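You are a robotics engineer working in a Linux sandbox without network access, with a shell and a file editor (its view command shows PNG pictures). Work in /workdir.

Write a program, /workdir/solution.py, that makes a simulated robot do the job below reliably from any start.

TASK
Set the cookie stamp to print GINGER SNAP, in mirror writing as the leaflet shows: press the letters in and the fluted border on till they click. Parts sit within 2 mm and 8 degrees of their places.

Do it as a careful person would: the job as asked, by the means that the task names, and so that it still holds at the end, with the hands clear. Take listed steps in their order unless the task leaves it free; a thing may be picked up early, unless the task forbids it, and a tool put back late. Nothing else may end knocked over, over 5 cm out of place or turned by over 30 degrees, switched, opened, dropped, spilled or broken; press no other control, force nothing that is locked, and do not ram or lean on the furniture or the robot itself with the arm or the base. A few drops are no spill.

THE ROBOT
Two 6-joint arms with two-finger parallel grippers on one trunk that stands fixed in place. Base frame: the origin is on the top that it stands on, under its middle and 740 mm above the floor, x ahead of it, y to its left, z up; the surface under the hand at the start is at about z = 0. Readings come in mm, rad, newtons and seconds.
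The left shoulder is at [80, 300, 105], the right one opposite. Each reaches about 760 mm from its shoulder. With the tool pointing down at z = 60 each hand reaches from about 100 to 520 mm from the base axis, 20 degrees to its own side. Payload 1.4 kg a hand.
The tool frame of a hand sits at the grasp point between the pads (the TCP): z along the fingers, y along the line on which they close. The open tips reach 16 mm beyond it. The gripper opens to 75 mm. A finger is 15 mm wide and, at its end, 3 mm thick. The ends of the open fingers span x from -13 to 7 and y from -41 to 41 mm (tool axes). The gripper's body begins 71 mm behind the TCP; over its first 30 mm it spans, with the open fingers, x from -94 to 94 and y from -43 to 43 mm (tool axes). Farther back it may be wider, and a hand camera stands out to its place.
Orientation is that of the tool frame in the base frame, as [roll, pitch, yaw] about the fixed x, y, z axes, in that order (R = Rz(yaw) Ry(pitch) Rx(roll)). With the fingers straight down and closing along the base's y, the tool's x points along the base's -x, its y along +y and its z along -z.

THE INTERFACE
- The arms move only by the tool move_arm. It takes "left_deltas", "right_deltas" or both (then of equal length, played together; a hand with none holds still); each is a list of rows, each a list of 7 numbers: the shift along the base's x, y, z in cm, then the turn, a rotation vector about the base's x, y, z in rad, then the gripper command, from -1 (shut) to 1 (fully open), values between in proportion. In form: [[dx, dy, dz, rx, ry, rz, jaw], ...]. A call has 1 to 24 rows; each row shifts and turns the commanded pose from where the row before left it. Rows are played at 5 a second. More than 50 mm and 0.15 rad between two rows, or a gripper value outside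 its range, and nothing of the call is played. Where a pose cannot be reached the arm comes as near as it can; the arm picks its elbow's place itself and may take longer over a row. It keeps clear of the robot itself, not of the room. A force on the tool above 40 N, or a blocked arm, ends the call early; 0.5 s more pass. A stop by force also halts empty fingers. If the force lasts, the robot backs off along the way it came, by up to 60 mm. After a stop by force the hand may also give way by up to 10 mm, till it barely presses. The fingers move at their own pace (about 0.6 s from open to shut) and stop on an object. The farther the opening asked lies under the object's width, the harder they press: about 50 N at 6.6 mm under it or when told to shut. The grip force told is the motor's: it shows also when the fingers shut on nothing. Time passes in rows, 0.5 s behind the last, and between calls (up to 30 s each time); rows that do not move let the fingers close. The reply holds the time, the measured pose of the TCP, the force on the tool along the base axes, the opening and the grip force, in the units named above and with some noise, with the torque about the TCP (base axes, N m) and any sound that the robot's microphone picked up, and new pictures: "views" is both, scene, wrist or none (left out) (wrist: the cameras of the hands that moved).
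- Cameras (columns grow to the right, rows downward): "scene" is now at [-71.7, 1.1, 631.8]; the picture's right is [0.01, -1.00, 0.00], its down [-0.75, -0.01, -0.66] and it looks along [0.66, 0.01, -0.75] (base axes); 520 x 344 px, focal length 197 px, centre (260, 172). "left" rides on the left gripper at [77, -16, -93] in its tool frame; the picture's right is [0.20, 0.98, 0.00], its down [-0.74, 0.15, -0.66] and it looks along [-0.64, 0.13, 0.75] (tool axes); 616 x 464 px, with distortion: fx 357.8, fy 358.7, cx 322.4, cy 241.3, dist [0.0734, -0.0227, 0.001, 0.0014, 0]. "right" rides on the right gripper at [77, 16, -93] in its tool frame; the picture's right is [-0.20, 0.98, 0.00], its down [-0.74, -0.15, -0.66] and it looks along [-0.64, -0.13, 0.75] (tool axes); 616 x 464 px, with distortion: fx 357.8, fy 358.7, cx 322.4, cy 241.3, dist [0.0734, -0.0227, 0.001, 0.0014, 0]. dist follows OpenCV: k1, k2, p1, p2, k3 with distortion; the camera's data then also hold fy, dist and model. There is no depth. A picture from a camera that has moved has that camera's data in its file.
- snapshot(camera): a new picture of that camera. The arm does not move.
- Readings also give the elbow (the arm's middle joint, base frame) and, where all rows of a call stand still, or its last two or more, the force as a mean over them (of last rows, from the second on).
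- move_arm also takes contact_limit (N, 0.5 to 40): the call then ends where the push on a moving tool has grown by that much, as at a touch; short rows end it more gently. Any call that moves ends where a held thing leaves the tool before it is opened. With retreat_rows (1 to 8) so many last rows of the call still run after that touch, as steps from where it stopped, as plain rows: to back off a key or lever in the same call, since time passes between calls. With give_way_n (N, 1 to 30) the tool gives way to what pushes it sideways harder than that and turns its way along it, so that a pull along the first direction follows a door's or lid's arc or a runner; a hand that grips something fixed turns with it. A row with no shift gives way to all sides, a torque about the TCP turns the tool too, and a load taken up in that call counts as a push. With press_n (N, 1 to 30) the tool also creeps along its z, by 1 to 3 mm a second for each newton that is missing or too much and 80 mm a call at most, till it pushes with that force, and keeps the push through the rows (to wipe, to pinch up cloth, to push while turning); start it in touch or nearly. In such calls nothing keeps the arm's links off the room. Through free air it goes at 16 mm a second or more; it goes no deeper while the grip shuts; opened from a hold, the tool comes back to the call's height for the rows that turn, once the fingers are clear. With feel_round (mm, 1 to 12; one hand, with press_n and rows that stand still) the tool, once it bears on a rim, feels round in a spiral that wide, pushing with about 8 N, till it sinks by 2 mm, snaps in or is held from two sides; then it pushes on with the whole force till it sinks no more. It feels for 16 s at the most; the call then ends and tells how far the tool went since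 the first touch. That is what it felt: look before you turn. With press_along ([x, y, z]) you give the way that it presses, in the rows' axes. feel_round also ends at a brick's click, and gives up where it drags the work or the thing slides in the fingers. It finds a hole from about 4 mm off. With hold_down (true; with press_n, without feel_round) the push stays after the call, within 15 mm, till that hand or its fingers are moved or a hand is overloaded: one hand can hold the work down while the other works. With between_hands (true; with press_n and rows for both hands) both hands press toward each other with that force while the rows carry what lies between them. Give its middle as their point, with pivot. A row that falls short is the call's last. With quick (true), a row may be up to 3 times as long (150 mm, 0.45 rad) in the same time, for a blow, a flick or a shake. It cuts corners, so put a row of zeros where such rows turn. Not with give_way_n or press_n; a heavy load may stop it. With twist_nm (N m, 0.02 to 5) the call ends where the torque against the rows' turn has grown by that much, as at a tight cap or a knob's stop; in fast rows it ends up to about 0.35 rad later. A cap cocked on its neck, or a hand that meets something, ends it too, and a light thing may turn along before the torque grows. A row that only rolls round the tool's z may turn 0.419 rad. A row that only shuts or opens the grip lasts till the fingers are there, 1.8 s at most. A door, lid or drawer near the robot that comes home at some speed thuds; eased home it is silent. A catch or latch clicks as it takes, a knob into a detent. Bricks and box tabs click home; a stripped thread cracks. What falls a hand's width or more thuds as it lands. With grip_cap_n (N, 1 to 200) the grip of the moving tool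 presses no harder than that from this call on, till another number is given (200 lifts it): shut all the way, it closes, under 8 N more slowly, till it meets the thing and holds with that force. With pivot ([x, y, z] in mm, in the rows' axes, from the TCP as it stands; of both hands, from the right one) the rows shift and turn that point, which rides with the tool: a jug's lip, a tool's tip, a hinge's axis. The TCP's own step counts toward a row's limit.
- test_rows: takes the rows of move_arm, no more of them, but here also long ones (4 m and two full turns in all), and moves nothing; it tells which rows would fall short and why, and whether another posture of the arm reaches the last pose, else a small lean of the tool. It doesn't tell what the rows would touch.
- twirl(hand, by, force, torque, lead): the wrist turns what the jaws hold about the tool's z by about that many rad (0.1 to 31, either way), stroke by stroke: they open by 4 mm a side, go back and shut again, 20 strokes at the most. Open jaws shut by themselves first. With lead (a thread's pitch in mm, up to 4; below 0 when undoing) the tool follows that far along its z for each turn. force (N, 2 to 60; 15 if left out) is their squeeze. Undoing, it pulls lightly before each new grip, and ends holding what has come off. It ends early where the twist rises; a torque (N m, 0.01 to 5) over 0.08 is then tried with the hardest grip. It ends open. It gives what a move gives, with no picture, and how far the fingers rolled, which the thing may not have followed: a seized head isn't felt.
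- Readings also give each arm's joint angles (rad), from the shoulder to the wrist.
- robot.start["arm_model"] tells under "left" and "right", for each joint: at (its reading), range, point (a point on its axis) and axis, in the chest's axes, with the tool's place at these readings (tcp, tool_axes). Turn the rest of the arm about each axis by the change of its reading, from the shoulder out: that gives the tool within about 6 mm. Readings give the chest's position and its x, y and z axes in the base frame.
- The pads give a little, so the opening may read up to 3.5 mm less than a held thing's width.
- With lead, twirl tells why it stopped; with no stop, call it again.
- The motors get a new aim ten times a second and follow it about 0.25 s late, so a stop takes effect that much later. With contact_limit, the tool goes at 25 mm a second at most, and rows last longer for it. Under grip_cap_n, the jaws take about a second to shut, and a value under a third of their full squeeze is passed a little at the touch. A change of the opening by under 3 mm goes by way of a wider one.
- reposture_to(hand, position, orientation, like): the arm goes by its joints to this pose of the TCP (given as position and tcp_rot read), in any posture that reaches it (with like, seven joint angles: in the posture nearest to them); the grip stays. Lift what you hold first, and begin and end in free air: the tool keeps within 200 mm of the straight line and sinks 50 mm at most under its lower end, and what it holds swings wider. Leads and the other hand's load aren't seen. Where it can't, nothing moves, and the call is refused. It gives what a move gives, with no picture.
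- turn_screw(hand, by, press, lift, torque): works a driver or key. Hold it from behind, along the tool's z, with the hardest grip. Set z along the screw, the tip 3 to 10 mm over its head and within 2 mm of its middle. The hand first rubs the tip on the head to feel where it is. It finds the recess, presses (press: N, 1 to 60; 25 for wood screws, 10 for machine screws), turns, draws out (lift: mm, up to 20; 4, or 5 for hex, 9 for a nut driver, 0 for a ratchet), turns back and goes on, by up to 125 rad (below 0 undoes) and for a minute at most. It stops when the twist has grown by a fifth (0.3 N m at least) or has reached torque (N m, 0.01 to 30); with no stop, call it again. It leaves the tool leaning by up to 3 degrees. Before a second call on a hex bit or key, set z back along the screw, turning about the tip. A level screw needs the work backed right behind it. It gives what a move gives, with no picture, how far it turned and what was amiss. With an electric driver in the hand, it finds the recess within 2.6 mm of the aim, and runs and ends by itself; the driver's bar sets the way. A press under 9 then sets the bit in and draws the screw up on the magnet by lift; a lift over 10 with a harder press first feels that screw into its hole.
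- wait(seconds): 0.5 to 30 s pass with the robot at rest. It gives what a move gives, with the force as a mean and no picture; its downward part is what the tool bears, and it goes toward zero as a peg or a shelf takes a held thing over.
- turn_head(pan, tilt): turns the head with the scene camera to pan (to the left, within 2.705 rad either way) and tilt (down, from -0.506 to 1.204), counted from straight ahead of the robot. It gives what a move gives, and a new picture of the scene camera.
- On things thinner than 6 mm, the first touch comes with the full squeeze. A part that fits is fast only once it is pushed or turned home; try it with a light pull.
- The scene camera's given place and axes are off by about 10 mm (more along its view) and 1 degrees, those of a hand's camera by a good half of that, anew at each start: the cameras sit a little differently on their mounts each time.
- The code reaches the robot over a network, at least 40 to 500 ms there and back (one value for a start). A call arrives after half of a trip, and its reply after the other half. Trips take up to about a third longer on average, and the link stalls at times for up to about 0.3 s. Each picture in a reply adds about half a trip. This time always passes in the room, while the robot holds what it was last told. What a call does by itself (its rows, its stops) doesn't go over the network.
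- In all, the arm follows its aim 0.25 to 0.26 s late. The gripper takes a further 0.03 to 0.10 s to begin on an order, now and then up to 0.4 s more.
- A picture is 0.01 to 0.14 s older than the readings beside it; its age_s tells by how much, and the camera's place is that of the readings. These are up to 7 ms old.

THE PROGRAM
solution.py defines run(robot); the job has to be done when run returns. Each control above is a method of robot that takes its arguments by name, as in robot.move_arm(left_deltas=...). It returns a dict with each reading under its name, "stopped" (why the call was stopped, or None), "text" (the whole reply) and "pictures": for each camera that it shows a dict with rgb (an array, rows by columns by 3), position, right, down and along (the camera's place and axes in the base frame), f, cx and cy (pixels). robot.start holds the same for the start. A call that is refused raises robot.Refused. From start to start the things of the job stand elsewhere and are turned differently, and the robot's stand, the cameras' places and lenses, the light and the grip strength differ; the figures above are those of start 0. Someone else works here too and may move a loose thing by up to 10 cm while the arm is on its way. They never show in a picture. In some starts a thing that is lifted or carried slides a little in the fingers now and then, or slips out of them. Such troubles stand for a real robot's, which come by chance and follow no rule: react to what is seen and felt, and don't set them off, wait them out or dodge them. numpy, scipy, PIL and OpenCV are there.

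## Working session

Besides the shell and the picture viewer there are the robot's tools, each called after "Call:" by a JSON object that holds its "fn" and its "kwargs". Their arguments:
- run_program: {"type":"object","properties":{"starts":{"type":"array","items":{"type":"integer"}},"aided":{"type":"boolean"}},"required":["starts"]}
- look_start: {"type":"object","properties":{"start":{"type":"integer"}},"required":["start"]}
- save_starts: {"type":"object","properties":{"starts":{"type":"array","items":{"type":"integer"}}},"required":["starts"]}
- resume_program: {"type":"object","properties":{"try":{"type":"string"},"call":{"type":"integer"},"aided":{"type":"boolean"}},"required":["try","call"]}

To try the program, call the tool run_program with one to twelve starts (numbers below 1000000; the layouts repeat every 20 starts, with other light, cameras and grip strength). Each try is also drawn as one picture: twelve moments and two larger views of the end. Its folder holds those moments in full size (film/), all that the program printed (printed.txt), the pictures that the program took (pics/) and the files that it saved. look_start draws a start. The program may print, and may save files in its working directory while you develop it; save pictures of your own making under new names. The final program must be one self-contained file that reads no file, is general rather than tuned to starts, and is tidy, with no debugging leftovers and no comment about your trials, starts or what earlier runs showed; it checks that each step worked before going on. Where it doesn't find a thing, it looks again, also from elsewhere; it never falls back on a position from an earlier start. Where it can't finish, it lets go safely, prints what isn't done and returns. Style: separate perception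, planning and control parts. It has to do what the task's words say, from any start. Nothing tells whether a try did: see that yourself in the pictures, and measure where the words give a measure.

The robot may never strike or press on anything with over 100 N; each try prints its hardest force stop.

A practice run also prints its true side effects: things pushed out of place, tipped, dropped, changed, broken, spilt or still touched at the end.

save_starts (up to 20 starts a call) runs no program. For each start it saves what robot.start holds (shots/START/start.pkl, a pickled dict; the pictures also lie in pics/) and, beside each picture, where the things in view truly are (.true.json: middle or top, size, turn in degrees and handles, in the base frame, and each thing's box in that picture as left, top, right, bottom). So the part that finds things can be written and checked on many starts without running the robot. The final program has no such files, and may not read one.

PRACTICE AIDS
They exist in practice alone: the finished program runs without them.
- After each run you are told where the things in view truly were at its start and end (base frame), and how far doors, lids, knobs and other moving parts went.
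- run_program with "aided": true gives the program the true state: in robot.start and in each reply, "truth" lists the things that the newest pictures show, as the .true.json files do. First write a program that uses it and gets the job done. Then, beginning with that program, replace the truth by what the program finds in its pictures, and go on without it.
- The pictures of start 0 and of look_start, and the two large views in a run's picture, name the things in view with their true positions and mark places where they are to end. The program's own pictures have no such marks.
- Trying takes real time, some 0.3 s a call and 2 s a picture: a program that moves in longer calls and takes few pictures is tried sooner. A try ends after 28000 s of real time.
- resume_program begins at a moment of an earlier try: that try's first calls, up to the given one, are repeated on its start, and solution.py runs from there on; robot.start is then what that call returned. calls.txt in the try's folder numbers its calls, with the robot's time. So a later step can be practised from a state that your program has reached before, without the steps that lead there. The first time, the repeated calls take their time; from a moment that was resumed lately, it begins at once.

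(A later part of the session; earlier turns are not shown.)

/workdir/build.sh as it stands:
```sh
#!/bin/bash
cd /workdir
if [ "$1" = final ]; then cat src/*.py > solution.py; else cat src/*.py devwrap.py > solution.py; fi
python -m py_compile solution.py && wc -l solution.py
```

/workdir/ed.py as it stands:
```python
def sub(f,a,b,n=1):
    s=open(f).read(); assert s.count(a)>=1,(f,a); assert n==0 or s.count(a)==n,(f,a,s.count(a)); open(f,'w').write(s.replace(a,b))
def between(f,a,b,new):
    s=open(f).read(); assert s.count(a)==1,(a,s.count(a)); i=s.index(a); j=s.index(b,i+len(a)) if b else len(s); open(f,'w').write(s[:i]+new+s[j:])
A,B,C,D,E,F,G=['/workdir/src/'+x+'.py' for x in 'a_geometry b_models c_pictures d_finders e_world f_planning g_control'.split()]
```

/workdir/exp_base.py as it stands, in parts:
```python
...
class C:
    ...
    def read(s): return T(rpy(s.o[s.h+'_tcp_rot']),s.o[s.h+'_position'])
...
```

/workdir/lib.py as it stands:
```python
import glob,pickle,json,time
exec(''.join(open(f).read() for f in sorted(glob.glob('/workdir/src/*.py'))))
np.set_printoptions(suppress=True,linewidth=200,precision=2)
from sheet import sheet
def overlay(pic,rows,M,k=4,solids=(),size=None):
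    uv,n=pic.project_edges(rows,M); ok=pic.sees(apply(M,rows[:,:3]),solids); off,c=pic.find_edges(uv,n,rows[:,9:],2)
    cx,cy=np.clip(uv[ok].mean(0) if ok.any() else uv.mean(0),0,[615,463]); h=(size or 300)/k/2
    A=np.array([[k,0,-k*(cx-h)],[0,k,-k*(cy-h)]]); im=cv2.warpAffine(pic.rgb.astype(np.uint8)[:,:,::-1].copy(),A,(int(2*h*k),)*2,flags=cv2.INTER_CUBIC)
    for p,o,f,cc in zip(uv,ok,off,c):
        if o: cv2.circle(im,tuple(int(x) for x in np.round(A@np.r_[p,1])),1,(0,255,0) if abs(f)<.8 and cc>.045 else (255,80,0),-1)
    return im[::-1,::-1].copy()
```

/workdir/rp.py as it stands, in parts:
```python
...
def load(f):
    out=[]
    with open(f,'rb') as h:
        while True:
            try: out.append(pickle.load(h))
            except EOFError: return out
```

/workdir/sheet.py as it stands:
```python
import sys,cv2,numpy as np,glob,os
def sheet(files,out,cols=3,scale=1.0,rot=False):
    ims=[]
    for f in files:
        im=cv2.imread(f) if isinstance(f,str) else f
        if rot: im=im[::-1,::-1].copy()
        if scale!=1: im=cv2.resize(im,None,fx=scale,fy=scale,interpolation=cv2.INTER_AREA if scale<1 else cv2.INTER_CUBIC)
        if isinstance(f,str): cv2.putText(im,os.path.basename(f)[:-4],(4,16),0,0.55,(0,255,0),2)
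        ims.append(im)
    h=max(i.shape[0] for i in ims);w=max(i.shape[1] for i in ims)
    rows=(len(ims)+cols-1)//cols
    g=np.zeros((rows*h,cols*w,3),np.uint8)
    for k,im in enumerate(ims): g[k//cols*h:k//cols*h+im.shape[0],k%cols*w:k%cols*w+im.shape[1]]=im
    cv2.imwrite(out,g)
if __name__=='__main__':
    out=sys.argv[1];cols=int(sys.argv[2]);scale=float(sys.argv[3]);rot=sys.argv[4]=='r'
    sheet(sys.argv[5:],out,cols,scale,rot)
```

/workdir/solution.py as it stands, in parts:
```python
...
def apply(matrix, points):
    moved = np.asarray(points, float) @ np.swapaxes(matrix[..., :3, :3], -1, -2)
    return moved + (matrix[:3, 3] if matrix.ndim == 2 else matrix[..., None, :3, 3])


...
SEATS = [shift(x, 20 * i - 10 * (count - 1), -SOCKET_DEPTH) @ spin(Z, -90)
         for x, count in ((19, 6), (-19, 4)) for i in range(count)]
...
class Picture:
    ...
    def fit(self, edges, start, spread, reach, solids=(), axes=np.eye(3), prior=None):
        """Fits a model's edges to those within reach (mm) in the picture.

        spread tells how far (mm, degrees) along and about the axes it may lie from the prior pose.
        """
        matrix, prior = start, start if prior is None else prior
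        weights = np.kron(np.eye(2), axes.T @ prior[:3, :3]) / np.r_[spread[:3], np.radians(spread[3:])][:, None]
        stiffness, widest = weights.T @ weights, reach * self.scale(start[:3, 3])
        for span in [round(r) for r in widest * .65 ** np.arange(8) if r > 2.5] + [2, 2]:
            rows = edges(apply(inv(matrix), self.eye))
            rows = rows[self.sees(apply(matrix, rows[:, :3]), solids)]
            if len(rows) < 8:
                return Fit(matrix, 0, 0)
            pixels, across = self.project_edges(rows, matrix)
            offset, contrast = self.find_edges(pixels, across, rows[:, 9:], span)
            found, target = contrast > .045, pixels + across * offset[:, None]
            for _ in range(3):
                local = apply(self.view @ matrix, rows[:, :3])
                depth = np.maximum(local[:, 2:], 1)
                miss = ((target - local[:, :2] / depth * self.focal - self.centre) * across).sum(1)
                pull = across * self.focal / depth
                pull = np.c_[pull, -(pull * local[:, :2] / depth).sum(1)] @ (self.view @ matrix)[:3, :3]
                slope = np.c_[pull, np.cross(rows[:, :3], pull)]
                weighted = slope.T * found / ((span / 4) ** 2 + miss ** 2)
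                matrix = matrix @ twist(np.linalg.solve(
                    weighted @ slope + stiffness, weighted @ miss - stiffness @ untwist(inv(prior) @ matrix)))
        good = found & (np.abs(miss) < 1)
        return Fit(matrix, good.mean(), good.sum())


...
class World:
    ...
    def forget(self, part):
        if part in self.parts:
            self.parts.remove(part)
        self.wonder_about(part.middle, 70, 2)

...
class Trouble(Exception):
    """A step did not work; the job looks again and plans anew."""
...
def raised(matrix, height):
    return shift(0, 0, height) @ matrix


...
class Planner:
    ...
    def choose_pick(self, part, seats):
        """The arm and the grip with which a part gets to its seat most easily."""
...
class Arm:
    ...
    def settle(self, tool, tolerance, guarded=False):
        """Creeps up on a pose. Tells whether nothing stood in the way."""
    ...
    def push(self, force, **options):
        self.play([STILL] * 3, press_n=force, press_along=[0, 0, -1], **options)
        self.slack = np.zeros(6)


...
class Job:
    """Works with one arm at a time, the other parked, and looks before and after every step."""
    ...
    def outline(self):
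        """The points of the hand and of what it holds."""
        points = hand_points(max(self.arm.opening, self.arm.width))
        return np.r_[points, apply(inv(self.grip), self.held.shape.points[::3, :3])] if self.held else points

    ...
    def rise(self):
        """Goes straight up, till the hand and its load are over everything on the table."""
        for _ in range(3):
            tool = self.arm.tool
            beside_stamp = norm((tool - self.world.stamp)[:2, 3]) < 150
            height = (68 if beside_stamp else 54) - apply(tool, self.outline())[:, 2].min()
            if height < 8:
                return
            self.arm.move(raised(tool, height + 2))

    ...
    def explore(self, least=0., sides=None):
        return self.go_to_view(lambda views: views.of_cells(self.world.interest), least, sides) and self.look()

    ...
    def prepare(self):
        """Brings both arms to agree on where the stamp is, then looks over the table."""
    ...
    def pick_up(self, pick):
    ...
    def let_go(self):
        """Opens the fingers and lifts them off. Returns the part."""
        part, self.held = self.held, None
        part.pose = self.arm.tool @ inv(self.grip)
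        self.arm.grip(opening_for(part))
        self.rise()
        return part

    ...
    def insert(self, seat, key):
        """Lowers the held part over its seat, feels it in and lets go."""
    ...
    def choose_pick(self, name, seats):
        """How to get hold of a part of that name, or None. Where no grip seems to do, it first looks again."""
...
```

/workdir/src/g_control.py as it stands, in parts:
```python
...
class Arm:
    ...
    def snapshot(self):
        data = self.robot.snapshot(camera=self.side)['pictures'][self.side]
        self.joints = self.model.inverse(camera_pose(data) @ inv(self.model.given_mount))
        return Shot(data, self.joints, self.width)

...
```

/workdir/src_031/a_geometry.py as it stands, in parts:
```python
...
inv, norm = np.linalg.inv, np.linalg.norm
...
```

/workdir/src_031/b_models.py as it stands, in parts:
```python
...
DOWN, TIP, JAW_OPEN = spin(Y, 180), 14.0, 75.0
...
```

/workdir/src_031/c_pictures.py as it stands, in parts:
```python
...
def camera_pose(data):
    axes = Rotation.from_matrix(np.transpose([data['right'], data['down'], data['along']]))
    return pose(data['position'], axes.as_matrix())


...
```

```bash
cd /workdir && grep -E "push|\*\*" runs/030_start1/log.txt | tail -6 | sed 's/  */ /g' | cut -c1-140; ./build.sh final && rm -rf src_031 && cp -r src src_031 && md5sum solution.py && awk 'length>120' solution.py | wc -l; grep -nE "print\(|open\(|pickle|truth|import |_S\[|debug|TODO|trial|start [0-9]" solution.py; python -m pyflakes solution.py 2>&1 | head; python - <<'E'
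import ast,re,collections
s=open('/workdir/solution.py').read(); t=ast.parse(s)
names=[n.name for n in ast.walk(t) if isinstance(n,(ast.FunctionDef,ast.ClassDef))]
names+=[x.id for n in t.body if isinstance(n,ast.Assign) for tg in n.targets for x in ast.walk(tg) if isinstance(x,ast.Name)]
c=collections.Counter(re.findall(r'\w+',s))
print('unused:',[n for n in names if c[n]<2])
print('\n'.join(l for l in s.splitlines() if l.strip().startswith('#') and '====' not in l))
E
```

```text
 103 189 ** move_arm [] ([165.2, -70.7, 89.5], [0.5, 0.4, 0.1], 18.8) 2
 103 189 push 2 -> None
 104 190 ** move_arm [] ([165.0, -71.7, 88.7], [0.9, 1.5, 0.4], 18.8) 2
 104 190 push 2 -> None
 105 191 ** move_arm [] ([164.7, -72.8, 87.4], [0.0, 0.6, 0.2], 18.8) 2
 105 191 push 2 -> None
2158 solution.py
ba0f44ce20e33508a94f62c0f408d71c  solution.py
0
6:from collections import Counter, namedtuple
7:from functools import cached_property, lru_cache, partial
9:import cv2
10:import numpy as np
11:from scipy.optimize import least_squares
12:from scipy.spatial import ConvexHull
13:from scipy.spatial.transform import Rotation
2157:            print('Stopped:', trouble)
2158:    print('Not done: ' + '; '.join(job.undone()) + '.' if job.undone() else 'The stamp is set to GINGER SNAP.')
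python3.13: No module named pyflakes
unused: []
# Geometry
# Models of the things
# An edge point is a row: place, direction along the edge, direction out of the shape, and the
# mix of red, green and blue that falls on the way out (none: any change of colour counts).
# A letter's frame: origin under its middle, x along its 16 mm side, y to the top of the glyph.
# The border's frame: origin under its middle, y along its length.
# The stamp's frame: origin on the middle of its blue plate, x toward the row of six sockets.
# The leaflet's frame: origin under the middle of its front edge, x to the back. It leans back.
# The hand, in the tool's frame. FINGER: corners of one finger, y counted from its inner face.
# Perception
# Planning
# Control
# The job
    # ---- getting about ----
    # ---- looking ----
    # ---- handling ----
    # ---- the steps ----
```

```bash
cd /workdir && cat > tmp/e1.py <<'E'
import sys; sys.path.insert(0,'/workdir')
from ed import *
sub(G,'''            for _ in range(3):
                self.arm.push(2)
            self.world.forget(self.let_go())
''','''            tool = self.arm.tool
            for depth in np.linspace(0, apply(tool, self.outline())[:, 2].min(), 4)[1:]:
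                if not self.arm.settle(raised(tool, -depth), (5, 1.5, 5), guarded=True):
                    break
            self.world.forget(self.let_go())
''')
E
python tmp/e1.py && ./build.sh && cat >> solution.py <<'E'

def _work(self):
    self.prepare()
    self.pick_up(self.choose_pick('G', SEATS[0][None]))
    if self.arm.side == 'left':
        self.explore()
    raise Trouble('test of giving up')
def _refuse(self, matrix):
    raise Trouble('test: no place')
Job.work, Job.put_down = _work, _refuse
E
```

```text
2261 solution.py
```

Call:
{"fn": "run_program", "kwargs": {"starts": [1,9], "aided": true}}

```text
start 1: the program ran to its end; ended at 190 s after 107 calls; force stops 0; side effects: none; picture: runs/031_start1/film.png
truly, at the start (base frame, mm): cookie stamp block middle [345.0, 40.0, 17.0], turned -90.0 degrees; letter g block middle [299.0, 172.0, 13.0], turned 89.0 degrees; letter i block middle [466.0, -9.0, 13.0], turned -100.0 degrees; letter n block middle [390.0, 395.0, 17.0], turned -140.0 degrees; letter g block middle [170.0, -74.0, 13.0], turned -111.0 degrees; letter e block middle [230.0, 179.0, 13.0], turned -12.0 degrees; letter r block middle [343.0, -364.0, 17.0], turned -50.0 degrees; letter s block middle [352.0, 288.0, 17.0], turned -68.0 degrees; letter n block middle [431.0, -62.0, 13.0], turned -39.0 degrees; letter a block middle [394.0, 206.0, 13.0], turned -86.0 degrees; letter p block middle [394.0, 434.0, 17.0], turned -173.0 degrees; fluted border middle [398.0, -264.0, 18.0], turned -87.0 degrees; border pan middle [333.0, -267.0, 6.0], turned -91.0 degrees; letter pan middle [300.0, 376.0, 6.0], turned -94.0 degrees; cookie stamp leaflet middle [603.0, 54.0, 133.0], turned -90.0 degrees
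truly, at the end (base frame, mm): cookie stamp block middle [345.0, 40.0, 17.0], turned -90.0 degrees; letter g block middle [299.0, 172.0, 13.0], turned 89.0 degrees; letter i block middle [466.0, -9.0, 13.0], turned -100.0 degrees; letter n block middle [390.0, 395.0, 17.0], turned -140.0 degrees; letter g block middle [170.0, -75.0, 13.0], turned -110.0 degrees; letter e block middle [230.0, 179.0, 13.0], turned -12.0 degrees; letter r block middle [343.0, -364.0, 17.0], turned -50.0 degrees; letter s block middle [352.0, 288.0, 17.0], turned -68.0 degrees; letter n block middle [431.0, -62.0, 13.0], turned -39.0 degrees; letter a block middle [394.0, 206.0, 13.0], turned -86.0 degrees; letter p block middle [394.0, 434.0, 17.0], turned -173.0 degrees; fluted border middle [398.0, -264.0, 18.0], turned -87.0 degrees; letter pan middle [300.0, 376.0, 6.0], turned -94.0 degrees; border pan middle [333.0, -267.0, 6.0], turned -91.0 degrees
truly, parts that move: second window handle turns from 0 (shut) to 90 (open) degrees: 0 at the start, 0 to 0 on the way, 0 at the end
Stopped: test of giving up
Not done: the letters G I N G E R S N A P are not in their sockets; the border is not on.
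clicked 0 troubles 5 calls 107 clock 190.3 cpu 82

start 9: the program ran to its end; ended at 178 s after 78 calls; force stops 0; side effects: none; picture: runs/031_start9/film.png
truly, at the start (base frame, mm): cookie stamp block middle [345.0, -10.0, 17.0], turned -90.0 degrees; letter g block middle [389.0, 377.0, 17.0], turned 121.0 degrees; letter i block middle [487.0, -215.0, 13.0], turned 125.0 degrees; letter n block middle [250.0, 106.0, 13.0], turned -120.0 degrees; letter e block middle [376.0, 333.0, 17.0], turned -107.0 degrees; letter r block middle [248.0, -270.0, 17.0], turned 41.0 degrees; letter s block middle [448.0, 270.0, 17.0], turned -5.0 degrees; letter n block middle [95.0, -159.0, 13.0], turned 113.0 degrees; letter a block middle [462.0, -26.0, 13.0], turned -21.0 degrees; letter p block middle [485.0, 177.0, 13.0], turned -129.0 degrees; fluted border middle [367.0, -306.0, 18.0], turned -87.0 degrees; letter pan middle [315.0, 285.0, 6.0], turned -90.0 degrees; border pan middle [302.0, -310.0, 6.0], turned -91.0 degrees; cookie stamp leaflet middle [619.0, -25.0, 133.0], turned -89.0 degrees
truly, at the end (base frame, mm): cookie stamp block middle [345.0, -10.0, 17.0], turned -90.0 degrees; letter g block middle [389.0, 377.0, 17.0], turned 121.0 degrees; letter i block middle [487.0, -215.0, 13.0], turned 125.0 degrees; letter n block middle [250.0, 106.0, 13.0], turned -120.0 degrees; letter g block middle [209.0, -393.0, 17.0], turned 67.0 degrees; letter e block middle [376.0, 333.0, 17.0], turned -107.0 degrees; letter r block middle [248.0, -270.0, 17.0], turned 41.0 degrees; letter s block middle [448.0, 270.0, 17.0], turned -5.0 degrees; letter n block middle [95.0, -159.0, 13.0], turned 113.0 degrees; letter a block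 middle [462.0, -26.0, 13.0], turned -21.0 degrees; letter p block middle [485.0, 177.0, 13.0], turned -129.0 degrees; fluted border middle [367.0, -306.0, 18.0], turned -87.0 degrees; border pan middle [302.0, -310.0, 6.0], turned -91.0 degrees; letter pan middle [315.0, 285.0, 6.0], turned -90.0 degrees
truly, parts that move: second window handle turns from 0 (shut) to 90 (open) degrees: 0 at the start, 0 to 0 on the way, 0 at the end
Stopped: test of giving up
Not done: the letters G I N G E R S N A P are not in their sockets; the border is not on.
clicked 0 troubles 5 calls 78 clock 178.3 cpu 83
```

```bash
cd /workdir && ./build.sh final; for d in $(ls -d runs/* | tail -2); do echo $d; grep -E "settle|let_go|\*\*|forget" $d/log.txt | tail -9 | sed 's/  */ /g' | cut -c1-150; done
```

```text
2160 solution.py
runs/031_start1
 96 172 settle (162.9,-77.5,34.3 tilt5) err [1.1 0.3 0.6] n 2 True
 97 174 settle (162.9,-77.5,14.3 tilt5) err [0.7 0.9 0.1] n 1 True
 102 181 settle (162.5,-78.9,51.9 tilt5) err [1.4 0. 0.1] n 1 True
 103 182 settle (162.5,-78.9,32.8 tilt5) err [1. 0.7 0.1] n 1 True
 104 183 settle (162.5,-78.9,13.7 tilt5) err [0.3 0.8 0.2] n 1 True
 104 183 let_go 
 106 186 <- let_go G(162.9,-79.2,0.9 h-112 l1)
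 106 186 forget G(162.9,-79.2,0.9 h-112 l1) -> None
runs/031_start9
 67 161 settle (201.6,-397.1,40.0 tilt5) err [0.9 0.9 0.4] n 1 True
 68 162 settle (201.6,-397.1,20.0 tilt5) err [0.2 0. 0.2] n 1 True
 73 169 settle (200.2,-396.9,52.5 tilt5) err [0.5 1.1 0.1] n 1 True
 74 171 settle (200.2,-396.9,33.8 tilt5) err [0.4 0.8 0.3] n 1 True
 75 172 ** move_arm ['the force on the tool changed by as much as was asked; the c'] ([206.2, -394.3, 34.6], [-1.3, 0.7, 4.0], 19.2) 
 75 172 settle (200.2,-396.9,15.0 tilt5) err [1.1 4.3 0.5] n 1 False
 75 172 let_go 
 77 175 <- let_go G(200.2,-395.2,4.6 h66 l1)
 77 175 forget G(200.2,-395.2,4.6 h66 l1) -> None
```

```bash
cd /workdir && rm -rf src_031 && cp -r src src_032 && cat src/*.py | cmp - solution.py && md5sum solution.py && tail -3 solution.py
```

```text
f01e2081e29539efd088651f669776b8  solution.py
        except (Trouble, robot.Refused) as trouble:
            print('Stopped:', trouble)
    print('Not done: ' + '; '.join(job.undone()) + '.' if job.undone() else 'The stamp is set to GINGER SNAP.')
```

Call:
{"fn": "run_program", "kwargs": {"starts": [5000,5001,5002,5003,5004,5005,5006,5007,5008,5009]}}

```text
start 5000: the program ran to its end; ended at 878 s after 512 calls; force stops 0; side effects: none; picture: runs/032_start5000/film.png
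truly, at the start (base frame, mm): cookie stamp block middle [395.0, 90.0, 17.0], turned -90.0 degrees; letter g block middle [367.0, 236.0, 13.0], turned -83.0 degrees; letter i block middle [318.0, -293.0, 17.0], turned 42.0 degrees; letter n block middle [482.0, 233.0, 13.0], turned -96.0 degrees; letter g block middle [512.0, -5.0, 13.0], turned 21.0 degrees; letter e block middle [307.0, 190.0, 13.0], turned 29.0 degrees; letter r block middle [325.0, -142.0, 17.0], turned -141.0 degrees; letter s block middle [462.0, 373.0, 17.0], turned 142.0 degrees; letter n block middle [217.0, -187.0, 17.0], turned 14.0 degrees; letter a block middle [516.0, 43.0, 13.0], turned 37.0 degrees; letter p block middle [539.0, 348.0, 13.0], turned -19.0 degrees; fluted border middle [400.0, -175.0, 18.0], turned -77.0 degrees; letter pan middle [365.0, 385.0, 6.0], turned -90.0 degrees; border pan middle [337.0, -190.0, 6.0], turned -81.0 degrees; cookie stamp leaflet middle [658.0, 173.0, 133.0], turned -89.0 degrees
truly, at the end (base frame, mm): cookie stamp block middle [395.0, 90.0, 17.0], turned -90.0 degrees; letter g block middle [414.0, 40.0, 37.0], turned -89.0 degrees; letter i block middle [414.0, 60.0, 37.0], turned 90.0 degrees; letter n block middle [414.0, 80.0, 37.0], turned 91.0 degrees; letter g block middle [414.0, 100.0, 37.0], turned -91.0 degrees; letter e block middle [414.0, 120.0, 37.0], turned -90.0 degrees; letter r block middle [414.0, 140.0, 37.0], turned -91.0 degrees; letter s block middle [376.0, 60.0, 37.0], turned 90.0 degrees; letter n block middle [376.0, 80.0, 37.0], turned 90.0 degrees; letter a block middle [376.0, 100.0, 37.0], turned -89.0 degrees; letter p block middle [376.0, 120.0, 37.0], turned -90.0 degrees; fluted border middle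 [395.0, 90.0, 36.0], turned -90.0 degrees; letter pan middle [365.0, 385.0, 6.0], turned -90.0 degrees; border pan middle [337.0, -190.0, 6.0], turned -81.0 degrees
truly, parts that move: second window handle turns from 0 (shut) to 90 (open) degrees: 0 at the start, 0 to 0 on the way, 0 at the end
The stamp is set to GINGER SNAP.

start 5001: the program ran to its end; ended at 863 s after 565 calls; force stops 0; side effects: none; picture: runs/032_start5001/film.png
truly, at the start (base frame, mm): cookie stamp block middle [345.0, 40.0, 17.0], turned -90.0 degrees; letter g block middle [299.0, 172.0, 13.0], turned 89.0 degrees; letter i block middle [466.0, -9.0, 13.0], turned -100.0 degrees; letter n block middle [390.0, 395.0, 17.0], turned -140.0 degrees; letter g block middle [170.0, -74.0, 13.0], turned -111.0 degrees; letter e block middle [230.0, 179.0, 13.0], turned -12.0 degrees; letter r block middle [343.0, -364.0, 17.0], turned -50.0 degrees; letter s block middle [352.0, 288.0, 17.0], turned -68.0 degrees; letter n block middle [431.0, -62.0, 13.0], turned -39.0 degrees; letter a block middle [394.0, 206.0, 13.0], turned -86.0 degrees; letter p block middle [394.0, 434.0, 17.0], turned -173.0 degrees; fluted border middle [398.0, -264.0, 18.0], turned -87.0 degrees; border pan middle [333.0, -267.0, 6.0], turned -91.0 degrees; letter pan middle [300.0, 376.0, 6.0], turned -94.0 degrees; cookie stamp leaflet middle [603.0, 54.0, 133.0], turned -90.0 degrees
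truly, at the end (base frame, mm): cookie stamp block middle [345.0, 40.0, 17.0], turned -90.0 degrees; letter g block middle [364.0, 50.0, 37.0], turned -90.0 degrees; letter i block middle [364.0, 10.0, 37.0], turned -90.0 degrees; letter n block middle [326.0, 30.0, 37.0], turned 90.0 degrees; letter g block middle [364.0, -10.0, 37.0], turned -90.0 degrees; letter e block middle [364.0, 70.0, 37.0], turned -90.0 degrees; letter r block middle [364.0, 90.0, 37.0], turned -90.0 degrees; letter s block middle [326.0, 10.0, 37.0], turned -90.0 degrees; letter n block middle [364.0, 30.0, 37.0], turned 90.0 degrees; letter a block middle [326.0, 50.0, 37.0], turned -90.0 degrees; letter p block middle [326.0, 70.0, 37.0], turned -90.0 degrees; fluted border middle [345.0, 40.0, 36.0], turned -90.0 degrees; letter pan middle [300.0, 376.0, 6.0], turned -94.0 degrees; border pan middle [333.0, -267.0, 6.0], turned -91.0 degrees
The stamp is set to GINGER SNAP.

start 5002: the program ran to its end; ended at 807 s after 647 calls; force stops 0; side effects: none; picture: runs/032_start5002/film.png
truly, at the start (base frame, mm): cookie stamp block middle [345.0, 90.0, 17.0], turned -90.0 degrees; letter g block middle [427.0, 404.0, 17.0], turned 139.0 degrees; letter i block middle [187.0, -253.0, 17.0], turned -102.0 degrees; letter n block middle [319.0, 227.0, 13.0], turned -76.0 degrees; letter g block middle [241.0, -161.0, 17.0], turned -46.0 degrees; letter e block middle [430.0, 147.0, 13.0], turned -84.0 degrees; letter r block middle [381.0, -44.0, 13.0], turned 79.0 degrees; letter s block middle [179.0, 121.0, 13.0], turned 89.0 degrees; letter n block middle [118.0, -92.0, 13.0], turned -95.0 degrees; letter a block middle [339.0, 291.0, 17.0], turned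 47.0 degrees; letter p block middle [433.0, 30.0, 13.0], turned -179.0 degrees; fluted border middle [380.0, -200.0, 18.0], turned -86.0 degrees; border pan middle [315.0, -205.0, 6.0], turned -90.0 degrees; letter pan middle [300.0, 391.0, 6.0], turned -90.0 degrees; cookie stamp leaflet middle [587.0, 110.0, 133.0], turned -91.0 degrees
truly, at the end (base frame, mm): cookie stamp block middle [345.0, 90.0, 17.0], turned -90.0 degrees; letter g block middle [364.0, 100.0, 37.0], turned -90.0 degrees; letter i block middle [364.0, 60.0, 37.0], turned -89.0 degrees; letter n block middle [364.0, 80.0, 37.0], turned -89.0 degrees; letter g block middle [364.0, 40.0, 37.0], turned -90.0 degrees; letter e block middle [364.0, 120.0, 37.0], turned -90.0 degrees; letter r block middle [364.0, 140.0, 37.0], turned -89.0 degrees; letter s block middle [326.0, 60.0, 37.0], turned 90.0 degrees; letter n block middle [326.0, 80.0, 37.0], turned -89.0 degrees; letter a block middle [326.0, 100.0, 37.0], turned -89.0 degrees; letter p block middle [326.0, 120.0, 37.0], turned -90.0 degrees; fluted border middle [345.0, 90.0, 36.0], turned -90.0 degrees; letter pan middle [300.0, 391.0, 6.0], turned -90.0 degrees; border pan middle [315.0, -205.0, 6.0], turned -90.0 degrees
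The stamp is set to GINGER SNAP.

start 5003: the program ran to its end; ended at 882 s after 575 calls; force stops 0; side effects: none; picture: runs/032_start5003/film.png
truly, at the start (base frame, mm): cookie stamp block middle [425.0, 51.0, 17.0], turned -91.0 degrees; letter g block middle [499.0, 214.0, 8.0], turned -86.0 degrees; letter i block middle [322.0, -226.0, 17.0], turned -83.0 degrees; letter n block middle [423.0, 438.0, 17.0], turned 42.0 degrees; letter g block middle [264.0, -232.0, 17.0], turned 142.0 degrees; letter e block middle [408.0, 385.0, 17.0], turned 71.0 degrees; letter r block middle [543.0, -142.0, 13.0], turned 11.0 degrees; letter s block middle [216.0, 185.0, 13.0], turned 12.0 degrees; letter n block middle [422.0, -335.0, 17.0], turned 90.0 degrees; letter a block middle [477.0, 454.0, 17.0], turned 37.0 degrees; letter p block middle [391.0, 203.0, 13.0], turned -73.0 degrees; fluted border middle [401.0, -241.0, 18.0], turned -82.0 degrees; letter pan middle [360.0, 362.0, 6.0], turned -89.0 degrees; border pan middle [337.0, -251.0, 6.0], turned -86.0 degrees; cookie stamp leaflet middle [654.0, 165.0, 133.0], turned -94.0 degrees
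truly, at the end (base frame, mm): cookie stamp block middle [424.0, 51.0, 17.0], turned -91.0 degrees; letter g block middle [443.0, 61.0, 37.0], turned -90.0 degrees; letter i block middle [443.0, 21.0, 37.0], turned -91.0 degrees; letter n block middle [443.0, 41.0, 37.0], turned -91.0 degrees; letter g block middle [443.0, 1.0, 37.0], turned -91.0 degrees; letter e block middle [444.0, 81.0, 37.0], turned -91.0 degrees; letter r block middle [444.0, 101.0, 37.0], turned -90.0 degrees; letter s block middle [405.0, 21.0, 37.0], turned -91.0 degrees; letter n block middle [405.0, 41.0, 37.0], turned 90.0 degrees; letter a block middle [405.0, 61.0, 37.0], turned -89.0 degrees; letter p block middle [406.0, 81.0, 37.0], turned -90.0 degrees; fluted border middle [424.0, 51.0, 36.0], turned -91.0 degrees; letter pan middle [360.0, 362.0, 6.0], turned -89.0 degrees; border pan middle [337.0, -251.0, 6.0], turned -86.0 degrees
truly, parts that move: second window handle turns from 0 (shut) to 90 (open) degrees: 0 at the start, 0 to 0 on the way, 0 at the end
The stamp is set to GINGER SNAP.

start 5004: the program ran to its end; ended at 777 s after 562 calls; force stops 0; side effects: none; picture: runs/032_start5004/film.png
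truly, at the start (base frame, mm): cookie stamp block middle [395.0, 90.0, 17.0], turned -90.0 degrees; letter g block middle [431.0, 388.0, 17.0], turned 57.0 degrees; letter i block middle [328.0, -274.0, 17.0], turned -89.0 degrees; letter n block middle [441.0, 242.0, 13.0], turned 128.0 degrees; letter g block middle [111.0, -90.0, 13.0], turned 167.0 degrees; letter e block middle [508.0, 250.0, 13.0], turned -72.0 degrees; letter r block middle [243.0, -17.0, 13.0], turned 161.0 degrees; letter s block middle [394.0, 459.0, 17.0], turned 50.0 degrees; letter n block middle [546.0, -212.0, 13.0], turned 7.0 degrees; letter a block middle [462.0, 496.0, 17.0], turned -87.0 degrees; letter p block middle [267.0, 147.0, 13.0], turned 104.0 degrees; fluted border middle [462.0, -214.0, 18.0], turned 82.0 degrees; border pan middle [365.0, -205.0, 6.0], turned -90.0 degrees; letter pan middle [351.0, 410.0, 6.0], turned -86.0 degrees; cookie stamp leaflet middle [657.0, 75.0, 133.0], turned -89.0 degrees
truly, at the end (base frame, mm): cookie stamp block middle [395.0, 90.0, 17.0], turned -90.0 degrees; letter g block middle [414.0, 40.0, 37.0], turned -90.0 degrees; letter i block middle [414.0, 60.0, 37.0], turned 90.0 degrees; letter n block middle [414.0, 80.0, 37.0], turned 90.0 degrees; letter g block middle [414.0, 100.0, 37.0], turned -90.0 degrees; letter e block middle [414.0, 120.0, 37.0], turned -90.0 degrees; letter r block middle [414.0, 140.0, 37.0], turned -90.0 degrees; letter s block middle [376.0, 60.0, 37.0], turned -90.0 degrees; letter n block middle [376.0, 80.0, 37.0], turned 90.0 degrees; letter a block middle [376.0, 100.0, 37.0], turned -90.0 degrees; letter p block middle [376.0, 120.0, 37.0], turned -90.0 degrees; fluted border middle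 [395.0, 90.0, 36.0], turned 90.0 degrees; letter pan middle [351.0, 410.0, 6.0], turned -86.0 degrees; border pan middle [365.0, -205.0, 6.0], turned -90.0 degrees
The stamp is set to GINGER SNAP.

start 5005: the program ran to its end; ended at 1076 s after 578 calls; force stops 0; side effects: none; picture: runs/032_start5005/film.png
truly, at the start (base frame, mm): cookie stamp block middle [345.0, -110.0, 17.0], turned -90.0 degrees; letter g block middle [298.0, 6.0, 13.0], turned -14.0 degrees; letter i block middle [382.0, -247.0, 13.0], turned 25.0 degrees; letter n block middle [429.0, 295.0, 17.0], turned 11.0 degrees; letter e block middle [197.0, -27.0, 13.0], turned 114.0 degrees; letter r block middle [221.0, -335.0, 17.0], turned -162.0 degrees; letter s block middle [457.0, -117.0, 13.0], turned 126.0 degrees; letter n block middle [156.0, -496.0, 17.0], turned 49.0 degrees; letter a block middle [489.0, 144.0, 13.0], turned 89.0 degrees; letter p block middle [408.0, 200.0, 17.0], turned 179.0 degrees; fluted border middle [337.0, -411.0, 18.0], turned 83.0 degrees; letter pan middle [305.0, 219.0, 6.0], turned -94.0 degrees; border pan middle [290.0, -426.0, 6.0], turned -100.0 degrees; cookie stamp leaflet middle [596.0, -130.0, 133.0], turned -90.0 degrees
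truly, at the end (base frame, mm): cookie stamp block middle [345.0, -110.0, 17.0], turned -90.0 degrees; letter g block middle [364.0, -100.0, 37.0], turned -91.0 degrees; letter i block middle [364.0, -140.0, 37.0], turned 90.0 degrees; letter n block middle [326.0, -120.0, 37.0], turned -90.0 degrees; letter g block middle [364.0, -160.0, 37.0], turned -90.0 degrees; letter e block middle [364.0, -80.0, 37.0], turned -90.0 degrees; letter r block middle [364.0, -60.0, 37.0], turned -91.0 degrees; letter s block middle [326.0, -140.0, 37.0], turned -90.0 degrees; letter n block middle [364.0, -120.0, 37.0], turned 90.0 degrees; letter a block middle [326.0, -100.0, 37.0], turned -90.0 degrees; letter p block middle [326.0, -80.0, 37.0], turned -90.0 degrees; fluted border middle [345.0, -110.0, 36.0], turned 90.0 degrees; border pan middle [290.0, -426.0, 6.0], turned -100.0 degrees; letter pan middle [305.0, 219.0, 6.0], turned -94.0 degrees
Not done: these are in place but may not have clicked home: R.

start 5006: the program ran to its end; ended at 914 s after 571 calls; force stops 0; side effects: none; picture: runs/032_start5006/film.png
truly, at the start (base frame, mm): cookie stamp block middle [395.0, 90.0, 17.0], turned -90.0 degrees; letter g block middle [416.0, 238.0, 13.0], turned -35.0 degrees; letter i block middle [337.0, -193.0, 17.0], turned -86.0 degrees; letter n block middle [449.0, 288.0, 17.0], turned 10.0 degrees; letter g block middle [210.0, 8.0, 13.0], turned -100.0 degrees; letter e block middle [559.0, 320.0, 13.0], turned -138.0 degrees; letter r block middle [228.0, -178.0, 17.0], turned -81.0 degrees; letter s block middle [382.0, 449.0, 17.0], turned 171.0 degrees; letter n block middle [482.0, 117.0, 13.0], turned 152.0 degrees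; letter a block middle [176.0, 156.0, 13.0], turned 123.0 degrees; letter p block middle [472.0, 340.0, 17.0], turned 160.0 degrees; fluted border middle [421.0, -207.0, 18.0], turned -88.0 degrees; border pan middle [355.0, -210.0, 6.0], turned -92.0 degrees; letter pan middle [345.0, 395.0, 6.0], turned -91.0 degrees; cookie stamp leaflet middle [656.0, 81.0, 133.0], turned -90.0 degrees
truly, at the end (base frame, mm): cookie stamp block middle [395.0, 90.0, 17.0], turned -90.0 degrees; letter g block middle [414.0, 100.0, 37.0], turned -90.0 degrees; letter i block middle [414.0, 60.0, 37.0], turned -90.0 degrees; letter n block middle [376.0, 80.0, 37.0], turned 90.0 degrees; letter g block middle [414.0, 40.0, 37.0], turned -90.0 degrees; letter e block middle [414.0, 120.0, 37.0], turned -90.0 degrees; letter r block middle [414.0, 140.0, 37.0], turned -90.0 degrees; letter s block middle [376.0, 60.0, 37.0], turned 90.0 degrees; letter n block middle [414.0, 80.0, 37.0], turned 90.0 degrees; letter a block middle [376.0, 100.0, 37.0], turned -90.0 degrees; letter p block middle [376.0, 120.0, 37.0], turned -90.0 degrees; fluted border middle [395.0, 90.0, 36.0], turned -90.0 degrees; letter pan middle [345.0, 395.0, 6.0], turned -91.0 degrees; border pan middle [355.0, -210.0, 6.0], turned -92.0 degrees
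The stamp is set to GINGER SNAP.

start 5007: the program ran to its end; ended at 967 s after 602 calls; force stops 0; side effects: none; picture: runs/032_start5007/film.png
truly, at the start (base frame, mm): cookie stamp block middle [345.0, 40.0, 17.0], turned -90.0 degrees; letter g block middle [337.0, 395.0, 17.0], turned 174.0 degrees; letter n block middle [395.0, 375.0, 17.0], turned 139.0 degrees; letter g block middle [446.0, -124.0, 13.0], turned 29.0 degrees; letter e block middle [207.0, 98.0, 13.0], turned 29.0 degrees; letter r block middle [225.0, -190.0, 17.0], turned 44.0 degrees; letter s block middle [331.0, 350.0, 17.0], turned -8.0 degrees; letter n block middle [474.0, 53.0, 13.0], turned 52.0 degrees; letter a block middle [405.0, 425.0, 17.0], turned -59.0 degrees; letter p block middle [432.0, 79.0, 13.0], turned 26.0 degrees; fluted border middle [363.0, -254.0, 18.0], turned 9.0 degrees; border pan middle [329.0, -295.0, 6.0], turned -95.0 degrees; letter pan middle [293.0, 324.0, 6.0], turned -92.0 degrees; cookie stamp leaflet middle [607.0, 20.0, 133.0], turned -89.0 degrees
truly, at the end (base frame, mm): cookie stamp block middle [345.0, 40.0, 17.0], turned -90.0 degrees; letter g block middle [364.0, -10.0, 37.0], turned -90.0 degrees; letter i block middle [364.0, 10.0, 37.0], turned -90.0 degrees; letter n block middle [364.0, 30.0, 37.0], turned 90.0 degrees; letter g block middle [364.0, 50.0, 37.0], turned -89.0 degrees; letter e block middle [364.0, 70.0, 37.0], turned -90.0 degrees; letter r block middle [364.0, 90.0, 37.0], turned -90.0 degrees; letter s block middle [326.0, 10.0, 37.0], turned -90.0 degrees; letter n block middle [326.0, 30.0, 37.0], turned -89.0 degrees; letter a block middle [326.0, 50.0, 37.0], turned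 -90.0 degrees; letter p block middle [326.0, 70.0, 37.0], turned -90.0 degrees; fluted border middle [345.0, 40.0, 36.0], turned -90.0 degrees; letter pan middle [293.0, 324.0, 6.0], turned -92.0 degrees; border pan middle [336.0, -285.0, 6.0], turned -95.0 degrees
The stamp is set to GINGER SNAP.

start 5008: the program ran to its end; ended at 854 s after 666 calls; force stops 0; side effects: none; picture: runs/032_start5008/film.png
truly, at the start (base frame, mm): cookie stamp block middle [371.0, -1.0, 17.0], turned -87.0 degrees; letter g block middle [375.0, 292.0, 17.0], turned -15.0 degrees; letter i block middle [417.0, -113.0, 13.0], turned -114.0 degrees; letter n block middle [395.0, 155.0, 13.0], turned -124.0 degrees; letter g block middle [163.0, -311.0, 17.0], turned -97.0 degrees; letter e block middle [485.0, 162.0, 13.0], turned -145.0 degrees; letter s block middle [389.0, 359.0, 17.0], turned -54.0 degrees; letter n block middle [466.0, -42.0, 13.0], turned -99.0 degrees; letter a block middle [408.0, 401.0, 17.0], turned 27.0 degrees; letter p block middle [284.0, 110.0, 13.0], turned 139.0 degrees; fluted border middle [319.0, -290.0, 18.0], turned 99.0 degrees; letter pan middle [315.0, 305.0, 6.0], turned -90.0 degrees; border pan middle [298.0, -327.0, 6.0], turned -96.0 degrees; cookie stamp leaflet middle [619.0, 18.0, 133.0], turned -91.0 degrees
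truly, at the end (base frame, mm): cookie stamp block middle [371.0, -1.0, 17.0], turned -88.0 degrees; letter g block middle [392.0, -50.0, 37.0], turned -88.0 degrees; letter i block middle [391.0, -30.0, 37.0], turned -87.0 degrees; letter n block middle [391.0, -10.0, 37.0], turned 93.0 degrees; letter g block middle [390.0, 10.0, 37.0], turned -88.0 degrees; letter e block middle [389.0, 30.0, 37.0], turned -88.0 degrees; letter r block middle [388.0, 50.0, 37.0], turned -88.0 degrees; letter s block middle [353.0, -32.0, 37.0], turned -88.0 degrees; letter n block middle [353.0, -12.0, 37.0], turned -88.0 degrees; letter a block middle [352.0, 8.0, 37.0], turned -87.0 degrees; letter p block middle [351.0, 28.0, 37.0], turned -88.0 degrees; fluted border middle [371.0, -1.0, 36.0], turned 92.0 degrees; border pan middle [298.0, -327.0, 6.0], turned -96.0 degrees; letter pan middle [315.0, 305.0, 6.0], turned -90.0 degrees
The stamp is set to GINGER SNAP.

start 5009: the program ran to its end; ended at 1229 s after 815 calls; force stops 0; side effects: none; picture: runs/032_start5009/film.png
truly, at the start (base frame, mm): cookie stamp block middle [345.0, -10.0, 17.0], turned -90.0 degrees; letter g block middle [389.0, 377.0, 17.0], turned 121.0 degrees; letter i block middle [487.0, -215.0, 13.0], turned 125.0 degrees; letter n block middle [250.0, 106.0, 13.0], turned -120.0 degrees; letter e block middle [376.0, 333.0, 17.0], turned -107.0 degrees; letter r block middle [248.0, -270.0, 17.0], turned 41.0 degrees; letter s block middle [448.0, 270.0, 17.0], turned -5.0 degrees; letter n block middle [95.0, -159.0, 13.0], turned 113.0 degrees; letter a block middle [462.0, -26.0, 13.0], turned -21.0 degrees; letter p block middle [485.0, 177.0, 13.0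], turned -129.0 degrees; fluted border middle [367.0, -306.0, 18.0], turned -87.0 degrees; letter pan middle [315.0, 285.0, 6.0], turned -90.0 degrees; border pan middle [302.0, -310.0, 6.0], turned -91.0 degrees; cookie stamp leaflet middle [619.0, -25.0, 133.0], turned -89.0 degrees
truly, at the end (base frame, mm): cookie stamp block middle [345.0, -10.0, 17.0], turned -90.0 degrees; letter g block middle [364.0, 0.0, 37.0], turned -90.0 degrees; letter i block middle [364.0, -40.0, 37.0], turned -90.0 degrees; letter n block middle [364.0, -20.0, 37.0], turned -90.0 degrees; letter g block middle [364.0, -60.0, 37.0], turned -90.0 degrees; letter e block middle [364.0, 20.0, 37.0], turned -90.0 degrees; letter r block middle [364.0, 40.0, 37.0], turned -91.0 degrees; letter s block middle [326.0, -40.0, 37.0], turned -90.0 degrees; letter n block middle [326.0, -20.0, 37.0], turned 90.0 degrees; letter a block middle [326.0, 0.0, 37.0], turned -89.0 degrees; letter p block middle [326.0, 20.0, 37.0], turned -90.0 degrees; fluted border middle [345.0, -10.0, 36.0], turned -90.0 degrees; border pan middle [302.0, -310.0, 6.0], turned -91.0 degrees; letter pan middle [315.0, 285.0, 6.0], turned -90.0 degrees
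truly, parts that move: second window handle turns from 0 (shut) to 90 (open) degrees: 0 at the start, 0 to 0 on the way, 0 at the end
The stamp is set to GINGER SNAP.
```

```bash
cd /workdir && cp -r runs/032_* keep/ && md5sum solution.py && ls runs/032_start5005 && head -c 900 runs/032_start5005/calls.txt && echo && grep -ci "snap\b\|heard" runs/032_start5005/calls.txt; sed -n '100,112p' runs/032_start5005/calls.txt | cut -c1-250
```

```text
f01e2081e29539efd088651f669776b8  solution.py
calls.txt
film
film.png
pics
printed.txt
solution.py
1 1.9 s turn_head
2 4.6 s turn_head
3 7.5 s move_arm
4 10.2 s move_arm
5 12.1 s turn_head
6 17.5 s move_arm
7 18.0 s snapshot
8 24.6 s move_arm
9 25.1 s snapshot
10 29.9 s move_arm
11 30.5 s snapshot
12 37.0 s move_arm
13 37.5 s snapshot
14 41.5 s move_arm
15 42.0 s snapshot
16 45.5 s move_arm
17 46.0 s snapshot
18 53.2 s move_arm
19 54.4 s move_arm
20 54.9 s snapshot
21 61.8 s move_arm
22 64.0 s move_arm
23 68.2 s move_arm
24 68.8 s snapshot
25 74.7 s move_arm
26 75.2 s snapshot
27 82.5 s move_arm
28 85.5 s move_arm
29 86.0 s snapshot
30 90.3 s move_arm
31 90.9 s snapshot
32 98.1 s move_arm
33 100.3 s move_arm
34 100.8 s snapshot
35 106.0 s move_arm
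36 106.5 s snapshot
37 110.5 s move_arm
38 111.1 s snapshot
39 145.7 s move_arm
40 146.2 s snapshot
41 151.4 s move_arm
42 151.9 s snapshot
43 155.9 s move_arm
44 156.4 s snapshot
45 159.7 s move_arm
46 160.2 s snapshot
47 165.1 s move_arm
4
0
100 257.5 s snapshot
101 262.4 s move_arm
102 262.9 s snapshot
103 265.7 s move_arm
104 266.9 s move_arm
105 267.4 s snapshot
106 269.7 s move_arm
107 270.9 s move_arm
108 272.1 s move_arm
109 272.6 s snapshot
110 274.8 s move_arm
111 282.9 s move_arm
112 284.5 s move_arm
```

```bash
cd /workdir && grep -i "snap\b\|heard" runs/032_start5005/calls.txt | cut -c1-250; for s in 0 1 2 3 4 5 6 7 8 9; do echo "500$s: $(awk 'NF>4' runs/032_start500$s/calls.txt | wc -l)"; done; awk 'NF>4' runs/032_start5005/calls.txt | cut -c1-200 | head -20; ls runs/032_start5005/pics | wc -l; cat runs/032_start5005/pics/$(ls runs/032_start5005/pics | grep json | sed -n 40p) | head -c 700
```

```text
5000: 0
5001: 0
5002: 0
5003: 0
5004: 0
5005: 0
5006: 0
5007: 0
5008: 0
5009: 0
342
{"position": [298.6, -263.5, 188.4], "right": [-0.1759, 0.9844, -0.0001], "down": [0.7198, 0.1287, 0.6822], "along": [0.6715, 0.12, -0.7312], "f": 357.8, "cx": 322.4, "cy": 241.3, "fy": 358.7, "dist": [0.0734, -0.0227, 0.001, 0.0014, 0], "model": "radial", "age_s": 0.041}
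```

```bash
cd /workdir && cat > tl.py <<'E'
"""timeline of a clean try from its camera poses: python tl.py run x y [radius]"""
from lib import *
import sys,os
d=sorted(glob.glob(f'/workdir/keep/{sys.argv[1]}*'))[0]; c=np.array(list(map(float,sys.argv[2:4]))); rad=float(sys.argv[4]) if len(sys.argv)>4 else 1e9
calls=[l.split() for l in open(d+'/calls.txt')]; snaps=[int(l[0]) for l in calls if l[3]=='snapshot']; T={int(l[0]):float(l[1]) for l in calls}
fs=sorted((f for f in glob.glob(d+'/pics/*.json') if 'scene' not in f and '/000_' not in f),key=lambda f:int(os.path.basename(f).split('_')[0]))
out=[]
for i,(n,f) in enumerate(zip(snaps,fs)):
    j=json.load(open(f)); side='left' if 'left' in os.path.basename(f) else 'right'; s=1 if side=='right' else -1
    mount=camera_pose(dict(position=[77,16*s,-93],right=[-.2*s,.98,0],down=[-.74,-.15*s,-.66],along=[-.64,-.13*s,.75]))
    tip=apply(camera_pose(j)@inv(mount),TIP*Z)
    if norm(tip[:2]-c)<rad and tip[2]<(75 if rad<1e8 else 1e9):
        nxt=snaps[i+1] if i+1<len(snaps) else len(calls)
        out.append('%d%s(%.0f,%.0f,%.0f)[%s]'%(n,side[0],*(tip-np.r_[c,0]),' '.join('%.1f'%(T[k]-T[k-1]) for k in range(n+1,nxt))))
print('\n'.join(out))
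E
python tl.py 032_start5005 345 -110 90 | awk -F'[,)]' '$3<64' | cut -c1-80
```

```text
84r(18,-53,51)[6.1 1.6 1.8]
109r(18,-35,54)[2.2 8.1 1.6 1.8]
132r(19,-14,54)[6.5 1.6 1.9]
156l(17,1,61)[3.2 4.5 1.5 1.9]
194r(23,31,52)[2.5 6.5 1.6 1.8]
237r(22,40,54)[2.4 14.4]
240r(21,41,40)[2.9 1.7]
251r(21,49,58)[2.7 1.4 1.2]
261r(20,50,58)[2.8 1.4 1.2]
271r(20,49,58)[2.6 1.5 1.2 5.5]
292r(-18,-33,54)[2.3 16.2 1.6 1.9]
358l(-21,1,63)[7.6 1.4 1.8]
401r(-16,21,56)[2.4 4.4 1.6 1.9]
418r(19,-50,59)[2.7 1.4 1.2 1.2]
429r(19,-30,59)[2.7 1.4 1.5]
439r(19,-10,58)[2.5 1.4 1.2 1.3]
450r(20,11,58)[2.5 1.4 1.3]
460r(21,30,59)[2.3 1.6 1.5 1.2]
471r(20,50,60)[2.3 1.6 1.4 1.2 1.3]
483r(20,49,59)[2.7 1.4 1.2]
493r(21,49,60)[2.7 1.5 1.8]
503r(-17,-33,58)[2.2 1.6 1.4 1.3]
514r(-18,-11,58)[2.0 1.6 1.5 1.2]
525r(-19,9,59)[2.3 1.6 1.5 1.2 1.4]
537r(-18,29,59)[2.7 1.4 4.1]
559r(-9,-72,56)[2.1 4.2 1.6 1.8]
575r(2,-2,58)[2.4 1.4]
```

```bash
cd /workdir && cp solution.py final_032.py && cat > solution.py <<'E'
def show(tag, r):
    print(tag, {k: r.get(k) for k in ('clock', 'heard', 'stopped', 'right_position', 'right_contact_force', 'right_grip_width')})
def run(robot):
    show('239', robot.start)
    r = robot.snapshot(camera='right'); print('snapshot keys', [k for k in r if k != 'pictures'], r.get('heard'), str(r.get('text'))[:200])
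    show('still', robot.move_arm(right_deltas=[[0]*6+[-1]]*2))
    for i in range(8):
        show('pull', robot.move_arm(right_deltas=[[0, 0, .25, 0, 0, 0, -1]] + [[0]*6+[-1]]*2))
E
```

```text
(no output)
```

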